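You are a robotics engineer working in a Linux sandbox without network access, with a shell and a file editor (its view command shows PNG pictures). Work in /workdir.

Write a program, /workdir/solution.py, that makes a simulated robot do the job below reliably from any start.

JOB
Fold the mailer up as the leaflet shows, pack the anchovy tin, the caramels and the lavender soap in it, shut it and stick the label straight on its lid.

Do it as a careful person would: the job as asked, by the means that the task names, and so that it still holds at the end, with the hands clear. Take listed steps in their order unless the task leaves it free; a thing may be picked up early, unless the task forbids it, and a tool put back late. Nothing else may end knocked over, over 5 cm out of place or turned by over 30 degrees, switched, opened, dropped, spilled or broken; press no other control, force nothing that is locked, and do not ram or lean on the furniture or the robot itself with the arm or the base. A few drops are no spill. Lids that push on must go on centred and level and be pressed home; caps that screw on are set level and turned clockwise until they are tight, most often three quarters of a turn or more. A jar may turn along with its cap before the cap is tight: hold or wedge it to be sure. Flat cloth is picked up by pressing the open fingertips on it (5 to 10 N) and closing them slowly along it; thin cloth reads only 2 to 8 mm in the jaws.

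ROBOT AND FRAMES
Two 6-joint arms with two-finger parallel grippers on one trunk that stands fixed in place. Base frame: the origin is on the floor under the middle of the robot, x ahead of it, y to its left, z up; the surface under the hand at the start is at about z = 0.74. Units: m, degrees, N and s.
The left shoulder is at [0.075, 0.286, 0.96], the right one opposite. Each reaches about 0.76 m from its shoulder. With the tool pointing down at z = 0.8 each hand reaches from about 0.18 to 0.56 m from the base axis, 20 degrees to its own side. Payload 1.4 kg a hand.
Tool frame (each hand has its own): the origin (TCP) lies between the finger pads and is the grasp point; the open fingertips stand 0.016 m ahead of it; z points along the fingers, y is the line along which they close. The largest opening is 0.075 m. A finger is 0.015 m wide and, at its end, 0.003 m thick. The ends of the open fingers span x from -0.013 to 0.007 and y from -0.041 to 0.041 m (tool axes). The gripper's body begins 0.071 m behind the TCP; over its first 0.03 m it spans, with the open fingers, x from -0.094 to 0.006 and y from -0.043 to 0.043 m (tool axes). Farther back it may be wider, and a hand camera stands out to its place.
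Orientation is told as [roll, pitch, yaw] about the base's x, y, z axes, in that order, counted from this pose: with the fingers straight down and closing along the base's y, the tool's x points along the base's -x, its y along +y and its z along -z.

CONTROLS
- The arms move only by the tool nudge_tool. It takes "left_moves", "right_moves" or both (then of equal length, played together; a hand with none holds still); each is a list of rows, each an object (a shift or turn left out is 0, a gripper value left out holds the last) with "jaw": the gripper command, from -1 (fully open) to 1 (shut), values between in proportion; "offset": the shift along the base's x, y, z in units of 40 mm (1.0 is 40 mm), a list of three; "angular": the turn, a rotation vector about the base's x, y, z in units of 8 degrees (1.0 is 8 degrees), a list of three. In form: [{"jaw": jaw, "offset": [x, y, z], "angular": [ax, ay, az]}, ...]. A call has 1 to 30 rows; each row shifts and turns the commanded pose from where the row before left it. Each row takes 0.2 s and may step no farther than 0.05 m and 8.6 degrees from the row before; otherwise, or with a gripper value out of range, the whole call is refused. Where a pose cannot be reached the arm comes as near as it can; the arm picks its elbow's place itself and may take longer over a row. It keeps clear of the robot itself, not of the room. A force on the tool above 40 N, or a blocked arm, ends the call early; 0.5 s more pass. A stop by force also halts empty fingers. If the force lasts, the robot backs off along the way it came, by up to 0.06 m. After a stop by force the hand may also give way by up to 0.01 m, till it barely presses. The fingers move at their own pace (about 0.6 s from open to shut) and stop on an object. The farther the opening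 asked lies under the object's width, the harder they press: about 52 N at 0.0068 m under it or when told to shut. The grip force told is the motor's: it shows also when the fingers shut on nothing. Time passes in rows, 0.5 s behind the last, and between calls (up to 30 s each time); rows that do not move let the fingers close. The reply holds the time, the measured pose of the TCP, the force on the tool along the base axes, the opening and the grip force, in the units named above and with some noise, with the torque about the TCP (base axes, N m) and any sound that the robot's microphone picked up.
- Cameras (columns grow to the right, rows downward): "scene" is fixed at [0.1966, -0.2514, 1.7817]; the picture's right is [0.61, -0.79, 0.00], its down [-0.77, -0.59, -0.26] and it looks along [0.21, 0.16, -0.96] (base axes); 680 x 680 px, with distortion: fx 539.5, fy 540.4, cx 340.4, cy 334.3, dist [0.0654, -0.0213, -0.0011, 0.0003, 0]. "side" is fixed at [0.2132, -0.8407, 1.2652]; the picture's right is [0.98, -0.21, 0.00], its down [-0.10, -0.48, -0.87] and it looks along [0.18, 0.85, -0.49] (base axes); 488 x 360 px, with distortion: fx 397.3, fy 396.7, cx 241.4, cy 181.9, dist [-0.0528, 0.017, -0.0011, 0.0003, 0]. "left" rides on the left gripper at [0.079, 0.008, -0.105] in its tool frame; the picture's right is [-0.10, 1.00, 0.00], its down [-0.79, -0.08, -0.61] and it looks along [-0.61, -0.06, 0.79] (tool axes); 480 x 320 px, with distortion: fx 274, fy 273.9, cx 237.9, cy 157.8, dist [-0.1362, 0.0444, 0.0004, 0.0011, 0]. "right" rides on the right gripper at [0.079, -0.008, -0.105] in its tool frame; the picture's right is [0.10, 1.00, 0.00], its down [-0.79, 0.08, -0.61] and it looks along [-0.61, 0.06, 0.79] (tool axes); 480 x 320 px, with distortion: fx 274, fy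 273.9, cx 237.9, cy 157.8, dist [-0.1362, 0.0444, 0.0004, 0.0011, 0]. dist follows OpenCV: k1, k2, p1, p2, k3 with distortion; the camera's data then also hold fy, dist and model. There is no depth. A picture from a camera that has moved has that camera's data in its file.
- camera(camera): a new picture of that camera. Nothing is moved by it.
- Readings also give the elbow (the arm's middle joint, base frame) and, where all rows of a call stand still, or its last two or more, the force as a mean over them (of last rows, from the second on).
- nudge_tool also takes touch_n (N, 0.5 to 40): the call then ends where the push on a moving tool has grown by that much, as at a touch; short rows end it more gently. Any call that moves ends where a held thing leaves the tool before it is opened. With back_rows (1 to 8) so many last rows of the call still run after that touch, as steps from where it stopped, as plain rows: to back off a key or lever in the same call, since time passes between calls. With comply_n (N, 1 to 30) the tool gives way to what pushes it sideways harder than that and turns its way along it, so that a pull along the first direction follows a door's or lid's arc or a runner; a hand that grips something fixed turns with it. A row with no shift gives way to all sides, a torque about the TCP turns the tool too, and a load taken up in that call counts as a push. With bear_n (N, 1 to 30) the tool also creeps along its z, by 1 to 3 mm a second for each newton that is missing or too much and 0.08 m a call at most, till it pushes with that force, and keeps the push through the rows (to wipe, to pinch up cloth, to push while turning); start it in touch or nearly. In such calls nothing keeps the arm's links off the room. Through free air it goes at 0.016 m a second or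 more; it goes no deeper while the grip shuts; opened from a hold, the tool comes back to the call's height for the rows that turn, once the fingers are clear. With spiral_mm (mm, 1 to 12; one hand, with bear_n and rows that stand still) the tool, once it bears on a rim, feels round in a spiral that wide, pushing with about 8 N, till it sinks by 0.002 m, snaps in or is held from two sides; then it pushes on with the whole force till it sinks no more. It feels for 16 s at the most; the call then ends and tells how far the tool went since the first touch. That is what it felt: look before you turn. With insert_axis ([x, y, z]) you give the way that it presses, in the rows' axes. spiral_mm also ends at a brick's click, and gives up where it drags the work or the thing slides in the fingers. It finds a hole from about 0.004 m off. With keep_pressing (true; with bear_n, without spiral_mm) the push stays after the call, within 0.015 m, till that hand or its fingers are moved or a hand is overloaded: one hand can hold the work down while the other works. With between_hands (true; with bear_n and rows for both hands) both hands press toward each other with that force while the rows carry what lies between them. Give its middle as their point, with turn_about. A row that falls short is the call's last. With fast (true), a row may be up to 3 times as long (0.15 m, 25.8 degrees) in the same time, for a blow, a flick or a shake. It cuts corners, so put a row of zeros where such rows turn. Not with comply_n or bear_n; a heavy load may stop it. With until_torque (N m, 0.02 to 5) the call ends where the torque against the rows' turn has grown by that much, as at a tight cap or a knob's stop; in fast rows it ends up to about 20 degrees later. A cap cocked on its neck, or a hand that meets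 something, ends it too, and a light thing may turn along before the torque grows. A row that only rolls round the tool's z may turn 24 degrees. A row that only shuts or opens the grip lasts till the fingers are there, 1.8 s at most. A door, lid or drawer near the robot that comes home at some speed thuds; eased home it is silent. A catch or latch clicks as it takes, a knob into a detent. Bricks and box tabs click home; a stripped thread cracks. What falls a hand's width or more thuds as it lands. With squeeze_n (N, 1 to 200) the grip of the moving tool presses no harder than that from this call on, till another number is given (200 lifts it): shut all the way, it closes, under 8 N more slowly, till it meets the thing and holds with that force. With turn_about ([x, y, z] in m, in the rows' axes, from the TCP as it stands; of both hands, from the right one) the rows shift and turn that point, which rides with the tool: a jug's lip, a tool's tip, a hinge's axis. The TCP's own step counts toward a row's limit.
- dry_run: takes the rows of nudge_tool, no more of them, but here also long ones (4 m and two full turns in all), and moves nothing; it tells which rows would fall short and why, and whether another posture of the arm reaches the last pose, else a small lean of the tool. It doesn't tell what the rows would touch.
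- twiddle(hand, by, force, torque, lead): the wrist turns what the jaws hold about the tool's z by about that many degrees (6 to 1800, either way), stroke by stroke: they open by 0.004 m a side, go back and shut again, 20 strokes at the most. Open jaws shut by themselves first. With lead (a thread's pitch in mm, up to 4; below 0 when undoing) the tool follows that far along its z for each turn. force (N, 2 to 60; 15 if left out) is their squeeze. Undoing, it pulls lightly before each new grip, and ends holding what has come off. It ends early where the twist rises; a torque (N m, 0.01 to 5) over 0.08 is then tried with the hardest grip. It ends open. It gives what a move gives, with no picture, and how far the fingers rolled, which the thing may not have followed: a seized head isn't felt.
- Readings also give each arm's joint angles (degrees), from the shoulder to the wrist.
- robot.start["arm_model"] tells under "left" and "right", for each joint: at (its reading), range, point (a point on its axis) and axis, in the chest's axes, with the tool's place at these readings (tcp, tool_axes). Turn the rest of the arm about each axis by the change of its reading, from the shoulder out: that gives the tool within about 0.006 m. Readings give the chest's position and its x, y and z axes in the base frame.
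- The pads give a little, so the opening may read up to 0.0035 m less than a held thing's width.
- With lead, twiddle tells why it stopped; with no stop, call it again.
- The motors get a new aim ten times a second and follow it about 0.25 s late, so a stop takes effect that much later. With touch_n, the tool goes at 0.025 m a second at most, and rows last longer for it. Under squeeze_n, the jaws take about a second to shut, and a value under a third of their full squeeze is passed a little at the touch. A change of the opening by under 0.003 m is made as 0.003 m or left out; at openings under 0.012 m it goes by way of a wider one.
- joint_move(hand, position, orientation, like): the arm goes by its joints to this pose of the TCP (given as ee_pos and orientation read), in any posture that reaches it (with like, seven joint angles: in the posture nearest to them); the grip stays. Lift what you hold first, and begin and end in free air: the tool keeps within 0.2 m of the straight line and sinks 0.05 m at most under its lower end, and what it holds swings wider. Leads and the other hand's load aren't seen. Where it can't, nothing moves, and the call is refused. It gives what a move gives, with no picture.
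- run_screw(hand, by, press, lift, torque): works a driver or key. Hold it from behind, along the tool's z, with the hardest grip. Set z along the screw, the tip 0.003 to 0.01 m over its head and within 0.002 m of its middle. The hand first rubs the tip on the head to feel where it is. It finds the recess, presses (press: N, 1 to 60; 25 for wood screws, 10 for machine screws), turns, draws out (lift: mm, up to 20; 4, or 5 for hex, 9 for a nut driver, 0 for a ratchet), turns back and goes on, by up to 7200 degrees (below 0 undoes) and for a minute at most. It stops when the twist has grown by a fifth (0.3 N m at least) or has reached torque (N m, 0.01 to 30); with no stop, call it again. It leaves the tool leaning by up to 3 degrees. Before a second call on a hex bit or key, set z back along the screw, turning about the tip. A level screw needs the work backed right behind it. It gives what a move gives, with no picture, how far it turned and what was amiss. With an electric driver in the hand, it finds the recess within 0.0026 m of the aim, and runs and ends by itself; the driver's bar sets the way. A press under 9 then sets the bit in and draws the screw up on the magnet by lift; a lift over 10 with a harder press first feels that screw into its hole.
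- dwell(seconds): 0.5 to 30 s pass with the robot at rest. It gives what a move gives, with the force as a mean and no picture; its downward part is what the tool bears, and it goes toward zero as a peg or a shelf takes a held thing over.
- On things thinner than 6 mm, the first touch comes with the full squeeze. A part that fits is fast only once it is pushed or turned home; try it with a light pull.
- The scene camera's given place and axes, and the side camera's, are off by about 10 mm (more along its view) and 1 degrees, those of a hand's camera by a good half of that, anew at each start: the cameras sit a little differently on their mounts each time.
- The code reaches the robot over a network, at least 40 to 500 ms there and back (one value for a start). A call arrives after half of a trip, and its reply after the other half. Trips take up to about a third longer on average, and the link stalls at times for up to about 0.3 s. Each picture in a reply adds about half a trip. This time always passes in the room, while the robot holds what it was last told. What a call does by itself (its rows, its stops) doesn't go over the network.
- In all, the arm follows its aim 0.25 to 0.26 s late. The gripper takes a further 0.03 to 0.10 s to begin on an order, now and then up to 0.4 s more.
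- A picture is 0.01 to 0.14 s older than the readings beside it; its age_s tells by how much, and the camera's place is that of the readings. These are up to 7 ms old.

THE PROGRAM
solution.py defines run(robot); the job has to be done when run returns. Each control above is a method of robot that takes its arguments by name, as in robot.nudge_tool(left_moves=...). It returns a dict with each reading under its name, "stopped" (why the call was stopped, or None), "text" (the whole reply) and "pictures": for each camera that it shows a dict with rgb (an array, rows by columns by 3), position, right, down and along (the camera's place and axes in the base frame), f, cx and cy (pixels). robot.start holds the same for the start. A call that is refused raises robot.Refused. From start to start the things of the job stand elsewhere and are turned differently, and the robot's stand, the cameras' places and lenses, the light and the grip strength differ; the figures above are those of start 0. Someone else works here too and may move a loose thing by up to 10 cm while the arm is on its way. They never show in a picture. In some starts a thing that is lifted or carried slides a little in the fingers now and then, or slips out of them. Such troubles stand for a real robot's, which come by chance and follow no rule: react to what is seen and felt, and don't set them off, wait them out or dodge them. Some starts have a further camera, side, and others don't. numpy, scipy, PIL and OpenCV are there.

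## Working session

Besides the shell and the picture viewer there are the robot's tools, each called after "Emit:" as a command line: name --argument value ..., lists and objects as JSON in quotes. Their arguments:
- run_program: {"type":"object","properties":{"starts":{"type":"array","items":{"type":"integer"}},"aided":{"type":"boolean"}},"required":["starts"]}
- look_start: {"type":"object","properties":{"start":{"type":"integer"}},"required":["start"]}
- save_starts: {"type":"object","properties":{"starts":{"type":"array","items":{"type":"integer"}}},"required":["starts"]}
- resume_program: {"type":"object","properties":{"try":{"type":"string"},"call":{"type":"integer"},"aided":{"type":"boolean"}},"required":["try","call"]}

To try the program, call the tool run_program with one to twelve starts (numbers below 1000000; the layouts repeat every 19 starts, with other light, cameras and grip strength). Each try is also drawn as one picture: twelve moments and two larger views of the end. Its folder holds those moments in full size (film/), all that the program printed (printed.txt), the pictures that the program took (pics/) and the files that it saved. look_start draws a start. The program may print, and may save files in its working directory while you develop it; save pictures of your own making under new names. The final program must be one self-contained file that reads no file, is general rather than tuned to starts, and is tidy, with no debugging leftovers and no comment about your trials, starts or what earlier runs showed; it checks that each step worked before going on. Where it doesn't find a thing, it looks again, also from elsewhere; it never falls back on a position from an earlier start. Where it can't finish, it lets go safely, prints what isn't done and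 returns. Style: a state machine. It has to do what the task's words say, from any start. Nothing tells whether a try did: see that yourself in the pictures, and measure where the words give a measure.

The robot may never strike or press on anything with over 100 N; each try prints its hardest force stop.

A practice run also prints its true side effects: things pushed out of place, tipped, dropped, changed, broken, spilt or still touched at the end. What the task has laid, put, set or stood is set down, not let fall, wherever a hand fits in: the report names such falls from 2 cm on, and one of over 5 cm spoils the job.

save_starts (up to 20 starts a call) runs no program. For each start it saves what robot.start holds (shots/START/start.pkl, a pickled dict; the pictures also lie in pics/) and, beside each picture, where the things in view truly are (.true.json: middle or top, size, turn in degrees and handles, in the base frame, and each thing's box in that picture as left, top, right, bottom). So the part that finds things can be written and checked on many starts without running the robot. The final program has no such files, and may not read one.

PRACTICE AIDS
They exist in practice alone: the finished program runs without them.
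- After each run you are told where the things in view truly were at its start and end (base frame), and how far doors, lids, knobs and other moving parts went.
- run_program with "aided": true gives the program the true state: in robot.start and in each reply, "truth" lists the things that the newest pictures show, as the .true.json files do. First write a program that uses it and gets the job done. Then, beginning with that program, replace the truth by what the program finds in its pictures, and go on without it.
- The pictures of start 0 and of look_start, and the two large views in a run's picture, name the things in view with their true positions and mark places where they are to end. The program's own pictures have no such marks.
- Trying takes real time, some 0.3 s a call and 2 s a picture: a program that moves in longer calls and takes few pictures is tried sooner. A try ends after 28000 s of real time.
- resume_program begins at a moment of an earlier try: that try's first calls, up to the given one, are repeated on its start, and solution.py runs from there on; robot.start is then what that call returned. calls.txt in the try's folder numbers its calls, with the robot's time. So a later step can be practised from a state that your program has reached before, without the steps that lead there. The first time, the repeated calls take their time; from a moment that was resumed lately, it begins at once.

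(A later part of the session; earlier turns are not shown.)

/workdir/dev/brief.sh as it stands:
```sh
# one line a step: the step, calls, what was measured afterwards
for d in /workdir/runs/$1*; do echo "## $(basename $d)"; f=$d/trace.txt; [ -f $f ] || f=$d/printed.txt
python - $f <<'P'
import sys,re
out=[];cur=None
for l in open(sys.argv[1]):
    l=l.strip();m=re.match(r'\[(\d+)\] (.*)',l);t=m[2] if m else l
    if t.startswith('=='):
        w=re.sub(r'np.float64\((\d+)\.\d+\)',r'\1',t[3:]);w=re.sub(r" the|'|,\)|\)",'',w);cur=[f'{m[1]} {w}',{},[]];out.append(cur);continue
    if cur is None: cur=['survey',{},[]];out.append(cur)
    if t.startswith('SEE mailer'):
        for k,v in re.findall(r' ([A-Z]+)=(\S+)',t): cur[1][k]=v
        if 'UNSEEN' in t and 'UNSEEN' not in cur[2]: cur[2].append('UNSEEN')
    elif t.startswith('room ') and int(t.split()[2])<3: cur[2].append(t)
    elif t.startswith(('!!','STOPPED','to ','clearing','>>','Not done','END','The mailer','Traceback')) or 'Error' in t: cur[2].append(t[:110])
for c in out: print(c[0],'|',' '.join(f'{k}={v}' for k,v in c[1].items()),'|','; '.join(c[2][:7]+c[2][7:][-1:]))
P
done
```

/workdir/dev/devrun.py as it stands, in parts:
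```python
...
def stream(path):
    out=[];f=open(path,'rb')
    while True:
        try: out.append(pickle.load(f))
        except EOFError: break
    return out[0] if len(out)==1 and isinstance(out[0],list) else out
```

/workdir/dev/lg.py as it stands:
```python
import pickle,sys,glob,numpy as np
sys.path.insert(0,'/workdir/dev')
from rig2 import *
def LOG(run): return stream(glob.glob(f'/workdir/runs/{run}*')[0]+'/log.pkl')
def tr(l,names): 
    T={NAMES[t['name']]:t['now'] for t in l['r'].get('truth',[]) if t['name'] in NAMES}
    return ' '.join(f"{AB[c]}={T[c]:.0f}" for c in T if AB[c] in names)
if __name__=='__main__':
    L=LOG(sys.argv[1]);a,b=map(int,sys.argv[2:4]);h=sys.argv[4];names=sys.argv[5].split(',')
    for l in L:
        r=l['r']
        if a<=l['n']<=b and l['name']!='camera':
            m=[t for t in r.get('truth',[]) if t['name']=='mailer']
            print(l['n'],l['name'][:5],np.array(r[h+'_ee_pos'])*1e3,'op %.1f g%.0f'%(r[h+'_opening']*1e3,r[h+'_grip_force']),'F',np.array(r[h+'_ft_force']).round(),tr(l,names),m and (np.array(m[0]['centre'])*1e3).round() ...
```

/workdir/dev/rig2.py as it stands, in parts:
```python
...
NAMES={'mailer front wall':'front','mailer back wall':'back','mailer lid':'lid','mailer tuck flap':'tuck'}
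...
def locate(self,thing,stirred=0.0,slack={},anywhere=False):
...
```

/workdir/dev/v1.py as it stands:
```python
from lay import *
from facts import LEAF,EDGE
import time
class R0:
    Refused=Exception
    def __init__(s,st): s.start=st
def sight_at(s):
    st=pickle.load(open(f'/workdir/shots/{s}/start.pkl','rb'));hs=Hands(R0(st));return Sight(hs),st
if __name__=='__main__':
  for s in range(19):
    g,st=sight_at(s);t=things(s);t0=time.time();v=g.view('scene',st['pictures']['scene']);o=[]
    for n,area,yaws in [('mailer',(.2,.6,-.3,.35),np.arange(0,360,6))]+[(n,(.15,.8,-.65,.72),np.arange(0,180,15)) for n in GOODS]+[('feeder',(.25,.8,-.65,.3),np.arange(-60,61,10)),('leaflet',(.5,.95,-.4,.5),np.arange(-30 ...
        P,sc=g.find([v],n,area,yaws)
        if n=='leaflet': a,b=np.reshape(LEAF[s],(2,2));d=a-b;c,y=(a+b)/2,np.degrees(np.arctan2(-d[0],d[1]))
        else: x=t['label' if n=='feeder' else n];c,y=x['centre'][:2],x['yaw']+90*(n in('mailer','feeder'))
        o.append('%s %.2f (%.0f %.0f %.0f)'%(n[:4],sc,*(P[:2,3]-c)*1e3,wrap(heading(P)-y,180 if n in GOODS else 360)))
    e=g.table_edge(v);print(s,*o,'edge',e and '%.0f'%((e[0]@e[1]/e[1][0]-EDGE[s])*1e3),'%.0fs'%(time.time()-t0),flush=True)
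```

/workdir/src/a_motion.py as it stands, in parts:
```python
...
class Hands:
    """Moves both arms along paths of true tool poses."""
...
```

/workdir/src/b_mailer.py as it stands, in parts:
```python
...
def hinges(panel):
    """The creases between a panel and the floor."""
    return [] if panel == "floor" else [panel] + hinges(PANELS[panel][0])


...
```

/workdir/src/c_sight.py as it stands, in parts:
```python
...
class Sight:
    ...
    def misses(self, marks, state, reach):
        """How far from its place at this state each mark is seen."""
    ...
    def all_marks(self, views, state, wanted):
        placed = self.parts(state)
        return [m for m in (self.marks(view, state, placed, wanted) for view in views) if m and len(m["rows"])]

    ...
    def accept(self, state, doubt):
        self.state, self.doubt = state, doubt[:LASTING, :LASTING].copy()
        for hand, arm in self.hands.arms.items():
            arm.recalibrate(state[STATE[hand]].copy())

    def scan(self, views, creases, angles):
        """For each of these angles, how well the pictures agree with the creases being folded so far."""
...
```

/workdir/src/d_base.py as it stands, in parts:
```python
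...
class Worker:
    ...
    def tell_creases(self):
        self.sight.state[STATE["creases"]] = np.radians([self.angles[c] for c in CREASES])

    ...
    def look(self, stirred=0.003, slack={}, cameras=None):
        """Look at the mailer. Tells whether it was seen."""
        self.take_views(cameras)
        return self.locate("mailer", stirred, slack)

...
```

```bash
cd /workdir; head -50 dev/ov.py; echo ------; head -40 dev/v3.py; echo -----; cat dev/dry2.py; ls runs/076_start9/pics | tail -8
```

```text
from lib_dev import *
import vis0
ims=[]
for s in range(19):
    st=load(s);T=truth(s);cam=st['pictures']['scene'];res=0.004
    im=ortho(cam,0.74,0.05,1.0,-0.6,0.7,res)[...,::-1].copy()
    px=lambda p:(int((0.7-p[1])/res),int((1.0-p[0])/res))
    m=T.get('mailer')
    if m:
        B=vis0.blankT(m);pts=np.array(vis0.HALF+[(-u,v) for u,v in vis0.HALF[::-1]])
        P=pts@B[:2,:2].T+B[:2,3]
        cv2.polylines(im,[np.array([px(p) for p in P])],True,(0,0,255),1)
    for x in (0.2,0.3,0.4,0.5): cv2.line(im,px((x,0.7)),px((x,0.66)),(0,0,0),1);cv2.line(im,px((x,-0.56)),px((x,-0.6)),(0,0,0),1)
    for y in (0.286,-0.286): cv2.circle(im,px((0.075,y)),int(0.5/res),(0,200,0),1)
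    cv2.putText(im,str(s),(3,20),0,0.7,(0,0,255),2);ims.append(im)
ims.append(ims[0]*0)
cv2.imwrite('/workdir/pics/m.png',np.vstack([np.hstack(ims[i:i+5]) for i in range(0,20,5)]))
------
from v1 import *
def worker_at(s):
    st=pickle.load(open(f'/workdir/shots/{s}/start.pkl','rb'));w=Worker(Hands(R0(st)));w.views=[w.sight.view(c,st['pictures'][c]) for c in w.sight.cameras];return w
if __name__=='__main__':
  log=[];Worker.trace=lambda s,t,*a:log.append(t.split()[0][0]+' '+' '.join(t.split()[-2 if t[0]=='l' else -1:]))
  for s in range(19):
    w=worker_at(s);t=things(s);t0=time.time();o=[]
    for n in ['mailer','feeder',*GOODS]:
        log.clear();ok=w.locate(n);x=t['label' if n=='feeder' else n];c,y=x['centre'][:2],x['yaw']+90*(n in('mailer','feeder'))
        if ok: P=w.sight.pose(n);o.append('%s (%.0f %.0f %.0f)'%(n[:4],*(P[:2,3]-c)*1e3,wrap(heading(P)-y,180 if n in GOODS else 360)))
        else: o.append(n[:4]+' --')
        o[-1]+=' '+','.join(log)+' |'
    print(s,*o,'%.0fs'%(time.time()-t0),flush=True)
-----
"""Dry run: a perfect fake robot, no pictures; finds logic and routing errors."""
from rig2 import *
class Fake:
    class Refused(Exception): pass
    def __init__(s,w,start): s.w=w;s.start=start;s.n=0;s.t=0
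    def __getattr__(s,name):
        def f(**kw):
            s.n+=1;return {'stopped':None,'text':''}
        return f
def fake(w,start):
    hs=w.hands;hs.robot=Fake(w,start)
    def send(commands,jaws=None,free=False,**o):
        hs.robot.n+=1
        for h,c in commands.items():
            a=hs[h];a.q=a.goal_q.copy();a.play*=0;a.command=c[-1]
            j=(jaws or {}).get(h)
            if j is not None: a.opening=(1-np.atleast_1d(j)[-1])*0.0375
        hs.heard='click'
    hs.send=send;w.look=lambda *a,**k:True;w.check=lambda *a,**k:True;w.take_views=lambda *a,**k:None;w.locate=lambda *a,**k:True;w.holding=lambda n:True;w.find_label=lambda:LABEL_PLACE
def why(r,T):
    q=r.arm.posture(T[None]);b=balls_at(r.arm,q,r.opening)[0];o={'joint':(r.arm.room(q-r.arm.errors[:6])[0]-2.5)*0.003,'robot':(off_robot(b)-RADII).min()-0.008,'other':between(b,RADII,r.other,RADII)-0.008}
    for i,s in enumerate(r.slabs): o[f'slab{i}']=(s.distance(b)-RADII).min()
    print('why',{k:round(v*1e3) for k,v in o.items() if v<0.03},np.degrees(q))
_route=Router.route
def route(self,goal,margin=0.02):
    try: return _route(self,goal,margin)
    except Trouble: why(self,self.arm.goal);why(self,goal);raise
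Router.route=route
def layout(s):
    w=pickle.load(open('/workdir/dev/w19.pkl','rb'))[s];st=pickle.load(open(f'/workdir/shots/{s}/start.pkl','rb'));w.hands.robot=Fake(w,st)
    for k,v in Job(w.hands).__dict__.items(): w.__dict__.setdefault(k,v)
    fake(w,st);w.trace=lambda *a,**k:None
    for h in sorted(HANDS, key=lambda h: -SIDE[h] * w.hands[h].tip[1]): w.stand_aside(h)
    return w
if __name__=='__main__':
  for s in map(int,sys.argv[1:]):
    w=layout(s);t0=time.time();state='choosing';print(f'L{s}',w.box[:2,3]*1e3,round(heading(w.box)),end=': ')
    def tr(t,*a,**k):
        k=t.split()[0]
        if k=='rooms': w.rm=max(float(x) for x in t[7:-1].split())
        if k=='==': print(w.step.moves.split('_')[-1][0]+('%.0f'%w.rm if w.rm<15 else ''),end=' ')
        if k=='to': print('<%s>'%t[3:],end=' ')
        if k=='clearing': print('clr-'+t[9],end=' ')
        if k=='dragged': print('drag',end=' ')
    w.trace=tr
    try:
        while state!='finishing': state=getattr(w,state)()
    except Trouble as e: print('TROUBLE',e,[f.name for f in traceback.extract_tb(e.__traceback__)][2:-3],end=' ')
    print('%d calls %.0fs'%(w.hands.robot.n,time.time()-t0),flush=True)
969_left.json
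969_left.png
970_right.json
970_right.png
975_scene.json
975_scene.png
976_right.json
976_right.png
```

View /workdir/runs/076_start9/film.png

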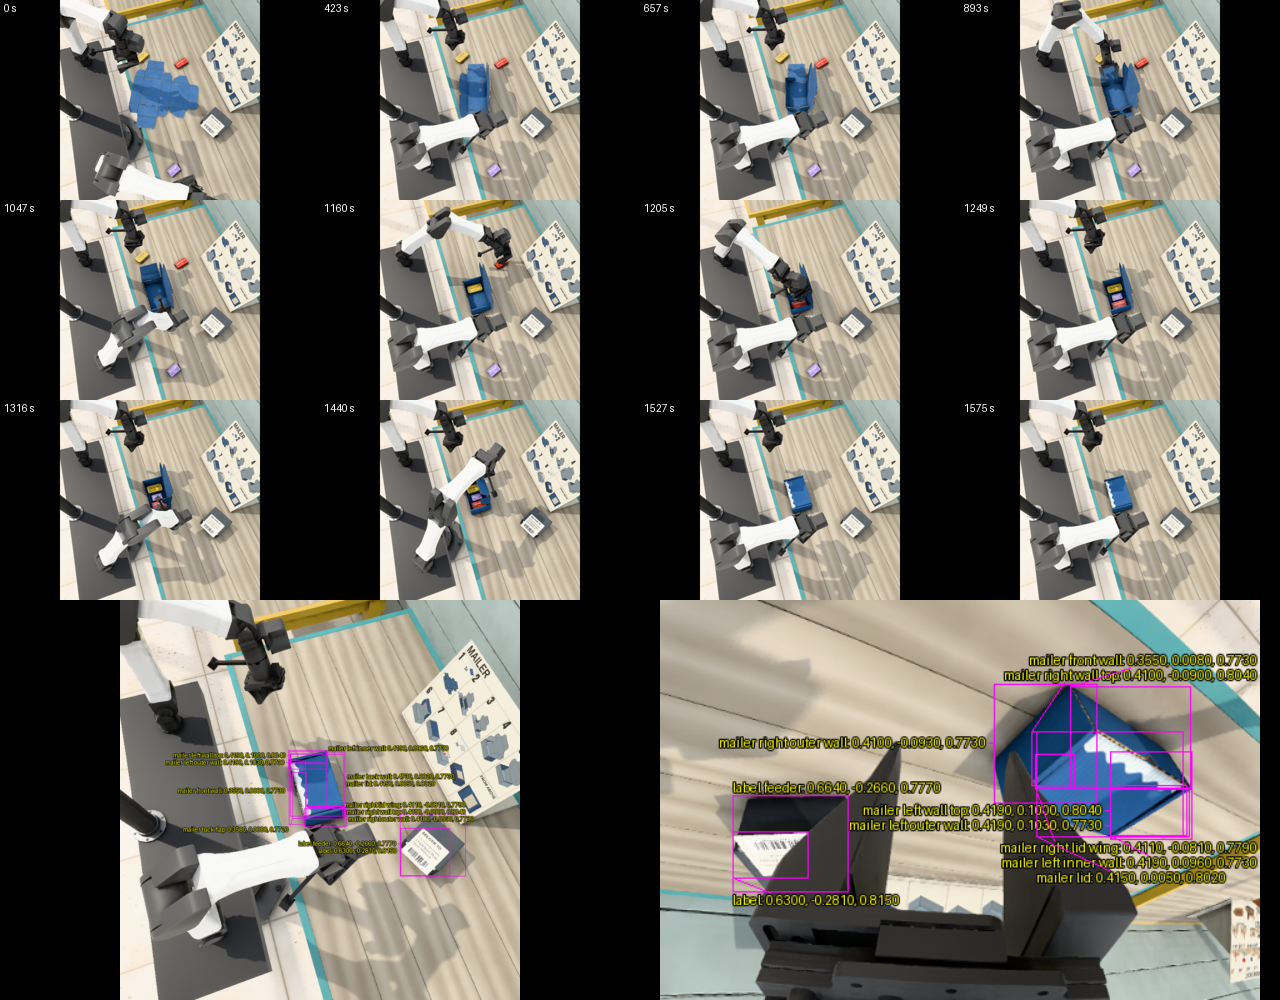

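```bash
cd /workdir; for s in 9 5 0 2 3 8; do echo start $s; grep "SEE mailer" runs/076_start$s/trace.txt | awk '{printf "%s:%s,%s,%s ",$1,$8,$9,$10} NR%200==0{print ""}' | tr ' ' '\n' | awk 'NR%7==1' | tr '\n' ' '; echo; done; grep "SEE [alc]" runs/076_start9/trace.txt | head -30
```

```text
start 9
[12]:6,-2,-0.1 [27]:-10,-4,0.2 [44]:-9,-2,0.2 [97]:-10,-2,-0.2 [172]:-10,-0,0.1 [256]:-10,-0,0.2 [340]:-10,-0,0.6 [393]:-11,-0,0.1 [474]:-11,-0,0.0 [533]:-11,-0,0.2 [612]:-11,-1,0.3 [691]:-10,1,0.0 [743]:-11,0,0.0 [836]:-11,0,0.8 [931]:-12,0,0.8 [1016]:-11,-0,0.6 [1078]:-11,1,0.3 [1133]:-4,3,-1.2 
start 5
[12]:2,3,0.3 [27]:-6,4,0.6 [44]:-7,6,0.7 [119]:-7,5,1.2 [219]:-6,5,0.8 [267]:-6,6,0.6 [345]:-6,5,1.4 [424]:-6,5,1.5 [509]:-6,6,1.3 [560]:-7,7,1.4 [673]:-7,7,1.2 
start 0
[12]:-1,-2,0.1 [27]:-13,-4,0.7 [44]:-16,-1,0.6 [120]:-17,-1,0.6 [212]:-18,-0,0.3 [302]:-18,-1,0.2 [388]:-19,0,0.1 [441]:-20,1,0.2 [539]:-19,1,0.3 [592]:-20,2,0.2 [674]:-19,1,0.4 [740]:-20,1,0.1 [832]:-19,1,0.3 [900]:-20,1,0.6 [915]:err,-20,1 
start 2
[12]:-1,7,0.2 [27]:-14,3,0.5 [44]:-14,4,0.5 [131]:-18,7,0.5 [209]:-20,6,0.8 [294]:-18,6,1.0 [381]:-19,6,0.5 [435]:-19,6,0.6 [532]:-17,5,0.7 [607]:-19,7,1.0 [684]:-19,6,1.0 [763]:-19,7,0.7 [879]:-18,6,0.7 
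start 3
[12]:1,3,-0.6 [27]:-18,-0,0.0 [44]:-22,-1,-0.2 [153]:-22,2,0.3 [220]:-22,1,0.2 [297]:-23,1,0.3 
start 8
[12]:-6,-2,0.3 [27]:-12,-3,0.5 [44]:-17,1,0.2 [95]:-17,1,-0.2 [207]:-16,1,0.4 [257]:-16,1,0.1 [341]:-15,0,-0.3 [394]:-15,1,-0.4 [474]:-16,1,-0.5 [547]:-15,0,0.0 [614]:-17,1,-0.5 [663]:-16,0,-0.5 
  [58] SEE anchovy tin  387 305 y28.4 err -10 -5 -0.6 5.1s
  [58] SEE caramels  622 178 y16.8 err -11 -2 -0.2 5.1s
  [58] SEE lavender soap  355 -424 y19.4 err -7 0 -0.6 5.0s
  [141] SEE anchovy tin  386 306 y28.7 err -11 -4 -0.3 0.1s
  [141] SEE caramels  622 179 y17.0 err -11 -1 -0.0 0.1s
  [141] SEE lavender soap  355 -423 y19.7 err -7 1 -0.3 0.1s
  [516] SEE anchovy tin  385 307 y29.1 err -12 -3 0.1 0.1s
  [516] SEE caramels  621 180 y16.8 err -12 0 -0.2 0.1s
  [516] SEE lavender soap  354 -423 y19.9 err -8 1 -0.1 0.0s
  [803] SEE anchovy tin  384 307 y29.0 err -13 -3 0.0 0.1s
  [807] SEE anchovy tin  384 309 y29.2 err -13 -1 0.2 0.1s
  [829] SEE anchovy tin  397 60 y-3.5 err -11 5 -1.5 0.4s
  [840] SEE caramels  619 181 y17.0 err -14 1 0.0 0.1s
  [844] SEE caramels  620 182 y17.0 err -13 2 -0.0 0.1s
  [858] SEE caramels  575 222 y13.3 err -13 -0 0.3 0.1s
  [862] SEE caramels  575 223 y13.7 err -13 1 0.7 0.1s
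  [885] SEE caramels  391 -51 y-1.5 err -11 1 0.5 0.1s
  [896] SEE lavender soap  354 -422 y20.0 err -8 2 -0.0 0.1s
  [900] SEE lavender soap  354 -421 y20.0 err -8 3 -0.0 0.0s
  [924] SEE lavender soap  393 -4 y-1.7 err -12 1 0.3 0.4s
```

```bash
cd /workdir; cat > dev/lv.py <<'E'
"""Offline: rebuild a worker at a logged look."""
from rig2 import *
import glob
class R0:
    def __init__(s,st): s.start=st;s.n=0
def looks(run):
    L=stream(glob.glob(f'/workdir/runs/{run}*')[0]+'/looks.pkl');start=L[0][1];V={r[1]:r[2] for r in L if r[0]=='view'};K=[r for r in L if r[0]=='look']
    return start,V,K
def unpack(v):
    v=copy.copy(v);v.rgb=cv2.imdecode(v.rgb,1).astype(np.float32)/150;v.hidden=cv2.imdecode(v.hidden,0).astype(np.float32);v.shades={};return v
def at(data,n,k=0,thing='mailer'):
    start,V,K=data;r=[r for r in K if r[1]==n and r[2][0]==thing][k]
    th,stirred,slack,state,doubt,heights,root,angles,vs=r[2]
    w=Job(Hands(R0(start)));w.hands.robot=None;s=w.sight;s.heights=dict(heights);s.root=root;w.angles=dict(angles);s.accept(state.copy(),doubt.astype(float)+1e-12*np.eye(len(doubt)));w.views=[unpack(V[i]) for i in vs]
    w.truthA={NAMES[m]:t['now'] for m,t in r[3].items() if m in NAMES};w.truthT=r[3]
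    return w
def draw(w,path,things=('mailer',),zoom=2,crop=True):
    w.tell_creases();s=w.sight;ims=[]
    for v in w.views:
        im=np.clip(v.rgb*190,0,255).astype(np.uint8)[...,::-1];im=cv2.resize(im,None,fx=zoom,fy=zoom,interpolation=cv2.INTER_CUBIC);P=[]
        for m in s.all_marks([v],s.state,lambda p:p.thing in things):
            ok=np.isfinite(s.misses(m,s.state,1.5+2*m['noise']))
            for p,o in zip(m['pixels'],ok): cv2.circle(im,tuple(np.int32((p+0.5)*zoom)),2,(0,255,0) if o else (0,0,255),-1);P.append(p*zoom)
        if crop and P:
            c=np.mean(P,0).astype(int);im=np.pad(im,((300,300),(300,300),(0,0)))[c[1]+300-220:c[1]+300+220,c[0]+300-260:c[0]+300+260]
        else: im=cv2.resize(im,(520,440))
        ims.append(im)
    while len(ims)%2: ims.append(ims[0]*0)
    cv2.imwrite(path,np.vstack([np.hstack(ims[i:i+2]) for i in range(0,len(ims),2)]))
E
cat > dev/t50.py <<'E'
from lv import *
D=looks('076_start9')
for n in (1078,1104,1133):
    w=at(D,n)
    for h in HANDS: w.angles.update({f'{h} {p}':90.0 for p in ('outer','top','inner','front ear','back ear')})
    w.angles.update(front=90.,back=90.)
    print(w.angles['lid'],w.angles['tuck'],w.locate('mailer',0.005,{'lid':6}),w.angles['lid'],[v.camera for v in w.views])
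    A=np.arange(60,97,2.);w.tell_creases();print(np.c_[A,w.sight.scan(w.views,('lid',),A)].T)
draw(w,'/workdir/pics/m.png')
E
python dev/t50.py
```

```text
91 90 0.9038461538461539 91.3923671960797 ['scene', 'side', 'left', 'right']
[[60.  62.  64.  66.  68.  70.  72.  74.  76.  78.  80.  82.  84.  86.  88.  90.  92.  94.  96. ]
 [25.8 30.  36.2 42.  44.8 48.  53.6 57.8 60.8 63.2 64.  72.  80.4 73.2 68.2 67.6 67.2 68.8 68.8]]
91 90 0.8943894389438944 91.36954649542648 ['scene', 'side', 'left', 'right']
[[60.  62.  64.  66.  68.  70.  72.  74.  76.  78.  80.  82.  84.  86.  88.  90.  92.  94.  96. ]
 [26.2 30.8 35.4 40.6 43.4 50.  49.6 52.6 53.6 57.6 59.2 66.  76.2 72.  65.6 65.6 64.6 64.6 64.6]]
91 90 0.8929765886287625 91.37677276252629 ['scene', 'side', 'left', 'right']
[[60.  62.  64.  66.  68.  70.  72.  74.  76.  78.  80.  82.  84.  86.  88.  90.  92.  94.  96. ]
 [35.6 38.2 42.2 49.  55.  55.6 55.8 61.  59.4 67.2 70.2 77.  86.6 79.4 75.  75.  73.4 73.4 73.4]]
```

View /workdir/pics/m.png

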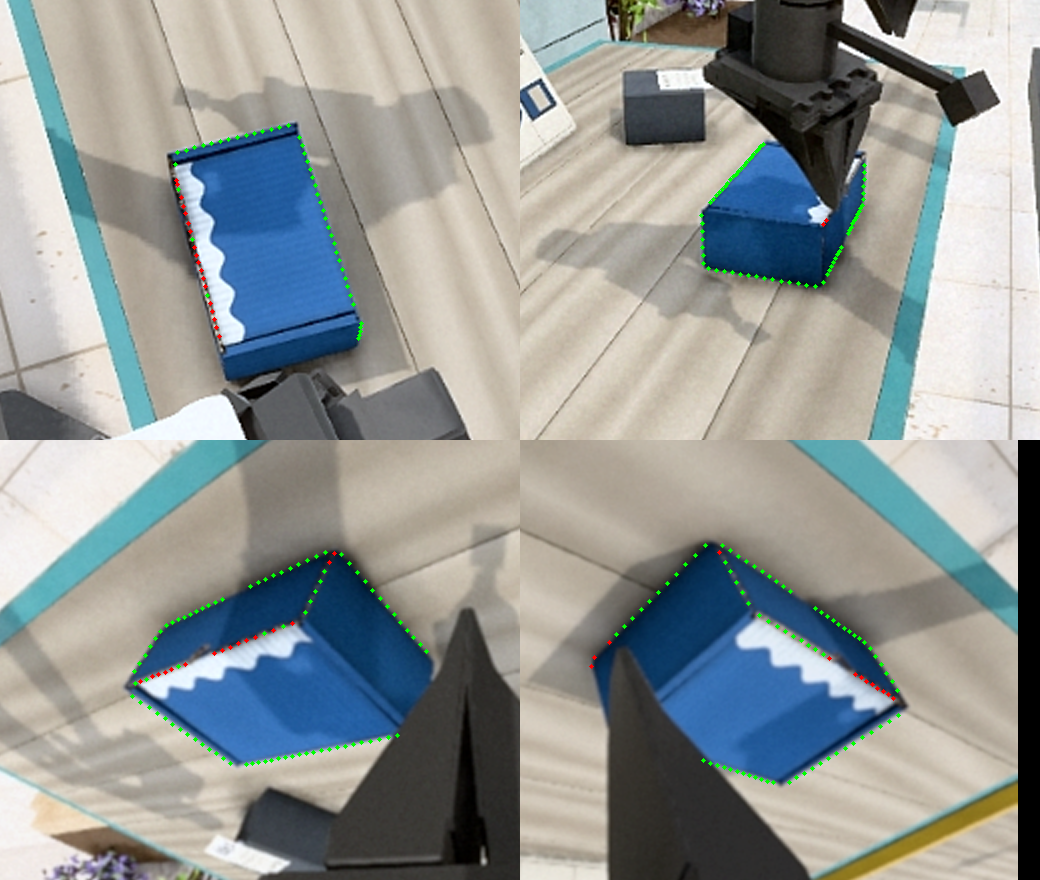

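```bash
cd /workdir; cat > dev/t50.py <<'E'
from lv import *
def scan(self, views, creases, angles, wanted, bad=0.6):
    scores, spots = [], [STATE["creases"].start + CREASES.index(c) for c in creases]
    for angle in angles:
        state, g,b = self.state.copy(), 0,0
        state[spots], state[STATE["creases"].stop:] = np.radians(angle), 0
        for marks in self.all_marks(views, state, wanted):
            swing = abs(marks["rows"][:, spots].sum(1)) * np.radians(angles[1] - angles[0])
            ok=np.isfinite(self.misses(marks, state, 1.5 + 2 * marks["noise"] + swing / 2));g+=ok.sum();b+=(~ok).sum()
        scores.append((g,b,g-bad*b))
    return np.array(scores)
D=looks('076_start9')
for n in (1078,1133):
    w=at(D,n)
    for h in HANDS: w.angles.update({f'{h} {p}':90.0 for p in ('outer','top','inner','front ear','back ear')})
    w.angles.update(front=90.,back=90.)
    w.locate('mailer',0.005,{'lid':6})
    A=np.arange(70,97,2.);w.tell_creases();t0=time.time();print(np.c_[A,scan(w.sight,w.views,('lid',),A,lambda p:p.thing=='mailer')].T.round(),time.time()-t0)
    t0=time.time();print(scan(w.sight,w.views,('lid',),A,lambda p:p.thing=='mailer' and 'lid' in hinges(p.name)).T.round(),time.time()-t0)
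    w.views=[v for v in w.views if v.camera!='side'];print(scan(w.sight,w.views,('lid',),A,lambda p:p.thing=='mailer').T.round())
E
python dev/t50.py
```

```text
[[ 70.  72.  74.  76.  78.  80.  82.  84.  86.  88.  90.  92.  94.  96.]
 [235. 236. 238. 242. 241. 251. 255. 267. 269. 275. 275. 275. 276. 276.]
 [ 81.  74.  68.  69.  59.  56.  37.  40.  37.  39.  38.  36.  35.  35.]
 [186. 192. 197. 201. 206. 217. 233. 243. 247. 252. 252. 253. 255. 255.]] 0.8968894481658936
[[93. 95. 95. 98. 95. 94. 90. 84. 75. 70. 70. 69. 70. 70.]
 [75. 69. 62. 62. 53. 50. 30.  6.  3.  3.  4.  3.  2.  2.]
 [48. 54. 58. 61. 63. 64. 72. 80. 73. 68. 68. 67. 69. 69.]] 0.2605009078979492
[[166. 164. 167. 170. 171. 183. 188. 201. 201. 208. 208. 207. 208. 208.]
 [ 76.  72.  66.  67.  55.  51.  34.  32.  29.  30.  29.  28.  27.  27.]
 [120. 121. 127. 130. 138. 152. 168. 182. 184. 190. 191. 190. 192. 192.]]
[[ 70.  72.  74.  76.  78.  80.  82.  84.  86.  88.  90.  92.  94.  96.]
 [229. 228. 230. 232. 233. 242. 246. 261. 261. 267. 267. 267. 267. 267.]
 [ 79.  76.  68.  70.  59.  54.  41.  38.  36.  35.  33.  33.  33.  33.]
 [182. 182. 189. 190. 198. 210. 221. 238. 239. 246. 247. 247. 247. 247.]] 0.7206861972808838
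[[97. 96. 97. 96. 96. 96. 95. 89. 80. 75. 75. 74. 74. 74.]
 [69. 67. 60. 61. 48. 43. 30.  4.  1.  0.  0.  1.  1.  1.]
 [56. 56. 61. 59. 67. 70. 77. 87. 79. 75. 75. 73. 73. 73.]] 0.236083984375
[[159. 158. 161. 164. 166. 175. 179. 194. 194. 200. 200. 200. 200. 200.]
 [ 76.  74.  66.  68.  55.  50.  38.  35.  33.  32.  30.  31.  31.  31.]
 [113. 114. 121. 123. 133. 145. 156. 173. 174. 181. 182. 181. 181. 181.]]
```

```bash
cd /workdir; cat dev/lk.py; bash dev/brief.sh 076_start5 | tail -5; bash dev/brief.sh 076_start2 | tail -6;  bash dev/brief.sh 076_start0 | tail -9
```

```text
from lg import *
import re
def lock(run,h,a,b):
    L={l['n']:l for l in LOG(run)};T={}
    for line in open(f'/workdir/runs/{run}/trace.txt'):
        m=re.match(r'\s*\[(\d+)\] (rolled \[.*?\]|pinched|slid \d+) \S+ [lr] (.*)',line)
        if m and a<=int(m[1])<=b: T[int(m[1])]=re.sub(r'\s+',' ',m[2][:22]+' '+m[3]).replace('[ ','[')
    H=h[0].upper()
    for n in range(min(T)+2,max(T)+3):
        r=L[n]['r']
        if L[n]['name']=='nudge_tool': print(n,'op %.1f g%.0f'%(r[h+'_opening']*1e3,r[h+'_grip_force']),' '.join(sorted(tr(L[n],[H+'O',H+'T',H+'I']).split())),'click'*('click' in r['text']),'LEFT'*bool(r['stopped']),T.get(n,''))
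if __name__=='__main__': lock(sys.argv[1],sys.argv[2],int(sys.argv[3]),int(sys.argv[4]))
466 fold left back ear in (left, back, 142 | LBE=86 RFE=83(83) | 
509 raise right side (right | LFE=85(82) RT=15(1) RI=16(28) RO=38(38) | 
560 roll right side in (right, 3, 1 | RI=54(72) F=86(86) B=85 RT=54(35) RO=52(52) | STOPPED stopped in row 4 (right hand): the held thing left the tool; the commanded pose is now the measured on; STOPPED stopped in row 5 (right hand): the held thing left the tool; the commanded pose is now the measured on
616 roll right side in (right, 3, 1 | F=87(92) RT=54(32) RI=54(75) RO=52(52) | STOPPED stopped in row 4 (right hand): the held thing left the tool; the commanded pose is now the measured on; STOPPED stopped in row 5 (right hand): the held thing left the tool; the commanded pose is now the measured on
673 roll right side in (right, 3, 1 | F=87(92) RT=54(31) RI=55(76) RO=52(52) | STOPPED stopped in row 4 (right hand): the held thing left the tool; the commanded pose is now the measured on; STOPPED stopped in row 5 (right hand): the held thing left the tool; the commanded pose is now the measured on; END arranging 729 2002s 10:24 BW=85? FW=86 LBE=84? LFE=82 RBE=86? RFE=84 RIW=76 ROW=52 RWT=31 | 398 -12 741 y-
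546 fold right back ear in (right, back, 142 | LBE=0(-6) RBE=87(85) B=76(75) L=1 RW=-0 | to [360.   0.] 0 in 5
613 fold left back ear in (left, back, 142 | LBE=84 B=78 | 
655 raise right side (right | RT=14(6) RI=14(21) RO=39(40) | 
707 roll right side in (right, 3, 1 | LBE=81(82) RI=54(72) F=86(87) B=84 RT=54(35) RO=53(52) L=-1 | STOPPED stopped in row 4 (right hand): the held thing left the tool; the commanded pose is now the measured on; STOPPED stopped in row 4 (right hand): the held thing left the tool; the commanded pose is now the measured on
763 roll right side in (right, 3, 1 | F=87(87) RT=53(32) RI=52(73) RO=53(52) LBE=84 | STOPPED stopped in row 4 (right hand): the held thing left the tool; the commanded pose is now the measured on; STOPPED stopped in row 2 (right hand): the held thing left the tool; the commanded pose is now the measured on; STOPPED stopped in row 5 (right hand): the held thing left the tool; the commanded pose is now the measured on
821 roll right side in (right, 3, 1 | LBE=84 F=87(87) RT=54(32) RI=54(76) B=86 RO=53(52) | STOPPED stopped in row 3 (right hand): the held thing left the tool; the commanded pose is now the measured on; STOPPED stopped in row 4 (right hand): the held thing left the tool; the commanded pose is now the measured on; END arranging 879 2244s 10:29 BW=85? FW=87 LBE=82? LFE=84 RBE=85? RFE=84 RIW=76 ROW=52 RWT=32 | 383 -10 741 y-
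581 fold left back ear in (left, back, 158 | LBE=91 | 
625 raise right side (right | LBE=93(91) RT=13(1) RI=14(24) RO=41(41) | 
674 roll right side in (right, 3, 1 | RI=70(109) F=80(91) B=87(86) RT=70(69) RO=93(90) | STOPPED stopped in row 4 (right hand): the held thing left the tool; the commanded pose is now the measured on; STOPPED stopped in row 4 (right hand): the held thing left the tool; the commanded pose is now the measured on
729 raise left side (left | F=84(85) RBE=85(90) RO=89(52) RI=70(64) LT=13(4) LI=13(22) LFE=87(86) LBE=91 LO=41(41) RT=70(51) | 
780 roll left side in (left, 12, 1 | LI=70(99) RO=89(52) RT=70(47) RI=70(65) LT=67(80) RFE=86(113) RBE=85(112) F=87(87) B=89 LO=90(90) | 
832 pack anchovy tin (anchovy tin | LT=66(80) LI=69(99) RI=70(65) RO=90(52) RT=70(47) | room l -10
871 pack caramels (caramels | LT=65(80) RO=90(52) RT=70(47) RI=70(65) LI=69(99) RBE=83 | room l -10; !! the left hand has no room at [ 0.4 -0.   0.8] ['working', 'pack', 'put', 'travel', 'route']; UNSEEN
900 pack caramels (caramels | LT=64(80) RO=91(52) RT=70(47) RI=70(65) LI=69(99) | room l -10; !! the left hand has no room at [ 0.4 -0.   0.8] ['working', 'pack', 'put', 'travel', 'route']; UNSEEN
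915 pack caramels (caramels | LT=64(80) RO=92(52) RT=70(47) RI=70(65) LI=69(99) | room l -10; !! the left hand has no room at [ 0.4 -0.   0.8] ['working', 'pack', 'put', 'travel', 'route']; UNSEEN; END arranging 930 2286s 10:29 BW=87? FW=87 LBE=90? LFE=90 LIW=99 LOW=90 LWT=80 RBE=85? RFE=85 RIW=65 RLW=4 ROW
```

```bash
cd /workdir; python dev/lk.py 076_start5 right 560 616; echo; python dev/lk.py 076_start9 right 635 691; echo; python dev/lk.py 076_start0 left 780 832
```

```text
576 op 54.8 g0 RI=34 RO=90 RT=5   rolled [92, 85, 131, 4 [-8.6 -109.8 65.9] miss [0.6 -1.7 -0.4] felt [-0.3 1.2 -0.6]
577 op 42.8 g0 RI=47 RO=90 RT=13   rolled [86, 80, 116, 5 [-8.3 -102. 65. ] miss [0.3 1. 0. ] felt [0.4 3.9 -4.4]
578 op 25.8 g1 RI=54 RO=90 RT=32   rolled [84, 73, 102, 5 [-8. -92.6 64.1] miss [0. -0.4 -0.1] felt [-0.2 2.9 -5.7]
579 op 18.4 g5 RI=75 RO=90 RT=48  LEFT 
580 op 18.4 g4 RI=75 RO=90 RT=48   rolled [84, 64, 100, 5 [-8.2 -93.1 60.3] miss [0.2 1.1 -1.8] felt [0.2 3.4 -7.1]
581 op 18.4 g4 RI=76 RO=90 RT=60   rolled [83, 54, 100, 4 [-7.8 -90.9 58. ] miss [-0.2 -0.6 -7. ] felt [1.7 3.9 -10.6]
582 op 21.8 g2 RI=88 RO=90 RT=65   rolled [78, 41, 100, 3 [-4.6 -89.1 43.8] miss [-3.4 0.1 -4.3] felt [-0.3 1.3 -4.3]
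583 op 29.2 g0 RI=91 RO=89 RT=63   rolled [72, 26, 101, 2 [-3.1 -86.2 29. ] miss [-4.9 -0.3 -3. ] felt [-0.2 0.4 -4.2]
584 op 32.4 g1 RI=94 RO=89 RT=62   rolled [68, 14, 101, 1 [-1. -84.6 19.4] miss [-7. 0.1 -5.4] felt [-0. 0.7 -3.9]
585 op 8.4 g48 RI=118 RO=90 RT=62   pinched [-1.2 -94.4 17.4] miss [-6.8 -0.6 -4.4] felt [-0.3 0.4 -1.8]
586 op 16.4 g1 RI=114 RO=90 RT=60   
587 op 16.0 g1 RI=115 RO=90 RT=56   
588 op 9.2 g17 RI=121 RO=90 RT=59   
589 op 8.4 g44 RI=119 RO=90 RT=60  LEFT 
590 op 8.4 g44 RI=119 RO=90 RT=60   slid 6 [-7.8 -95.9 24.7] miss [-0.2 0.9 5.3] felt [-1.7 -0.6 -0.6]
591 op 8.4 g44 RI=119 RO=90 RT=60   slid 10 [-8.3 -96.1 24.1] miss [0.3 1.1 1.2] felt [-0.6 -0.2 -7.5]
592 op 8.4 g44 RI=119 RO=90 RT=60   slid 14 [-8.4 -96.7 23.7] miss [0.4 1.7 -3.1] felt [0.4 0.3 -14.3]
593 op 8.4 g44 RI=119 RO=90 RT=60   slid 17 [-10.3 -97.8 22.2] miss [2.3 2.8 -6.2] felt [1.4 0.6 -19.8]
594 op 8.4 g44 RI=119 RO=90 RT=60   
595 op 16.4 g0 RI=116 RO=90 RT=57   
596 op 16.8 g1 RI=115 RO=90 RT=54   
597 op 8.6 g26 RI=122 RO=90 RT=58   
598 op 8.4 g26 RI=120 RO=90 RT=59   slid 6 [-7.4 -95.7 30. ] miss [-0.6 0.7 -0. ] felt [-0.2 -0. -4.4]
599 op 8.4 g26 RI=120 RO=90 RT=60   slid 10 [-7.7 -96.3 29.5] miss [-0.3 1.3 -4.2] felt [0.7 0.3 -10.9]
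600 op 8.4 g25 RI=120 RO=90 RT=60   slid 14 [-8.1 -96.5 29.1] miss [0.1 1.5 -8.4] felt [1.6 0.7 -17.7]
601 op 8.4 g26 RI=119 RO=90 RT=60   slid 17 [-11.6 -98.7 24.1] miss [3.6 3.7 -8.1] felt [2.2 0.9 -21.5]
602 op 8.4 g26 RI=119 RO=90 RT=60   
603 op 34.6 g0 RI=106 RO=89 RT=52   

651 op 55.0 g0 RI=26 RO=90 RT=10   rolled [92, 85, 131, 4 [-11.9 -109.9 64.5] miss [3.9 -1.6 1. ] felt [0. 1.4 -1.1]
652 op 42.7 g0 RI=35 RO=90 RT=18   rolled [86, 80, 116, 5 [-10.7 -103.2 64. ] miss [2.7 2.2 1. ] felt [1.5 5.3 -5.2]
653 op 25.7 g0 RI=38 RO=90 RT=46   rolled [84, 73, 102, 5 [-10.3 -92.8 62.7] miss [2.3 -0.2 1.3] felt [0.8 3.4 -5.6]
654 op 19.7 g2 RI=35 RO=90 RT=75   rolled [84, 64, 100, 5 [-9.4 -92. 59.6] miss [1.4 -0. -1.1] felt [0.9 4.1 -8.7]
655 op 17.0 g4 RI=35 RO=90 RT=99   rolled [83, 54, 100, 4 [-8.6 -90.9 55.3] miss [0.6 -0.6 -4.3] felt [1.6 3.7 -9.1]
656 op 20.6 g3 RI=50 RO=90 RT=100   rolled [78, 41, 100, 3 [-5.5 -88.6 45.2] miss [-2.5 -0.4 -5.7] felt [0.9 1.9 -6.5]
657 op 27.4 g2 RI=52 RO=90 RT=99   rolled [72, 26, 101, 2 [-2.8 -85.9 32.6] miss [-5.2 -0.6 -6.6] felt [0.6 0.8 -5.6]
658 op 34.3 g1 RI=52 RO=90 RT=99   rolled [68, 14, 101, 1 [-0.1 -82.8 21.2] miss [-7.9 -1.7 -7.2] felt [0.4 0.8 -5.2]
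659 op 8.4 g50 RI=107 RO=90 RT=73   pinched [-0.2 -93.2 20.3] miss [-7.8 -1.8 -7.3] felt [0.7 1. -5.3]
660 op 15.6 g0 RI=105 RO=90 RT=74   
661 op 15.6 g0 RI=104 RO=90 RT=75   
662 op 8.9 g28 RI=104 RO=90 RT=76   
663 op 8.9 g29 RI=104 RO=90 RT=76   slid 6 [-7.3 -93.4 31.9] miss [-0.7 -1.6 -1.9] felt [1.1 0.4 -8.3]
664 op 8.9 g28 RI=104 RO=90 RT=76   slid 10 [-7.7 -93.7 31.2] miss [-0.3 -1.3 -5.9] felt [1.9 0.8 -14.7]
665 op 8.9 g29 RI=104 RO=90 RT=76   slid 14 [-8.1 -94.5 30.2] miss [0.1 -0.5 -9.6] felt [2.4 1. -20.6]
666 op 9.1 g28 RI=100 RO=90 RT=80   slid 17 [-11.2 -96.9 24.7] miss [3.2 1.9 -8.7] felt [2.7 1.2 -23.9]
667 op 8.9 g29 RI=100 RO=90 RT=80 click  
668 op 15.8 g0 RI=99 RO=90 RT=80   

795 op 55.0 g0 LI=26 LO=90 LT=8   rolled [92, 85, 131, 4 [-11.4 110. 63.6] miss [3.4 1.5 1.9] felt [0.1 -1.9 -1.6]
796 op 42.8 g0 LI=36 LO=90 LT=16   rolled [86, 80, 116, 5 [-11.3 103.5 62.5] miss [3.3 -2.5 2.5] felt [1.1 -5.1 -5.3]
797 op 25.6 g1 LI=42 LO=90 LT=33   rolled [84, 73, 102, 5 [-11. 94.2 63.5] miss [3. -1.2 0.5] felt [1.2 -5. -7.7]
798 op 18.4 g4 LI=44 LO=90 LT=59   rolled [84, 64, 100, 5 [-11.2 90.9 61.2] miss [3.2 1.1 -2.7] felt [2.3 -5.1 -10.6]
799 op 18.1 g2 LI=40 LO=90 LT=91   rolled [83, 54, 100, 4 [-10.4 89.6 55.4] miss [2.4 1.9 -4.4] felt [2.2 -3.6 -10.3]
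800 op 21.5 g3 LI=48 LO=90 LT=99   rolled [78, 41, 100, 3 [-7.4 87.6 44.6] miss [-0.6 1.4 -5.1] felt [1.8 -1.8 -7.3]
801 op 29.2 g1 LI=52 LO=90 LT=99   rolled [72, 26, 101, 2 [-5.3 84.7 29.5] miss [-2.7 1.8 -3.5] felt [0.3 0. -3.2]
802 op 32.2 g1 LI=56 LO=90 LT=98   rolled [68, 14, 101, 1 [-2.7 83. 18.3] miss [-5.3 1.5 -4.3] felt [-0.3 -0. -2.1]
803 op 8.4 g52 LI=109 LO=90 LT=71   pinched [-1.8 93.7 18. ] miss [-6.2 1.3 -5. ] felt [0.6 -0.5 -3.3]
804 op 16.4 g0 LI=102 LO=90 LT=78   
805 op 16.4 g0 LI=101 LO=90 LT=78   
806 op 8.9 g31 LI=102 LO=90 LT=78   
807 op 8.9 g30 LI=102 LO=90 LT=78   slid 6 [-7.9 93.6 33.2] miss [-0.1 1.4 -3.2] felt [1.2 -0.2 -8.7]
808 op 8.9 g31 LI=102 LO=90 LT=79   slid 10 [-8.5 93.6 31.9] miss [0.5 1.4 -6.6] felt [2.1 -0.4 -15. ]
809 op 8.9 g31 LI=102 LO=90 LT=79   slid 14 [-10.4 94.1 30. ] miss [2.4 0.9 -9.3] felt [3.4 -0.9 -21.7]
810 op 8.9 g32 LI=101 LO=90 LT=79   slid 17 [-13.2 95.4 25. ] miss [5.2 -0.4 -9. ] felt [4.1 -1.1 -25.7]
811 op 8.9 g31 LI=101 LO=90 LT=79   
812 op 15.8 g0 LI=100 LO=90 LT=79   
813 op 15.8 g0 LI=100 LO=90 LT=79   
814 op 8.9 g33 LI=101 LO=90 LT=79   
815 op 8.9 g33 LI=101 LO=90 LT=79   slid 6 [-7.6 93.7 34.2] miss [-0.4 1.3 -4.2] felt [1.5 -0.3 -9.2]
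816 op 8.9 g32 LI=101 LO=90 LT=79   slid 10 [-8.1 93.5 33.2] miss [0.1 1.5 -7.8] felt [2.6 -0.6 -16. ]
817 op 8.9 g32 LI=101 LO=90 LT=80   slid 14 [-10.8 94.3 30.7] miss [2.8 0.7 -10.1] felt [3.9 -1. -22.5]
818 op 8.9 g32 LI=100 LO=90 LT=80   slid 17 [-12.9 95. 26.1] miss [4.9 0. -10.1] felt [4.6 -1.2 -26.6]
819 op 8.9 g33 LI=100 LO=90 LT=80   
820 op 34.9 g0 LI=99 LO=90 LT=80   
```

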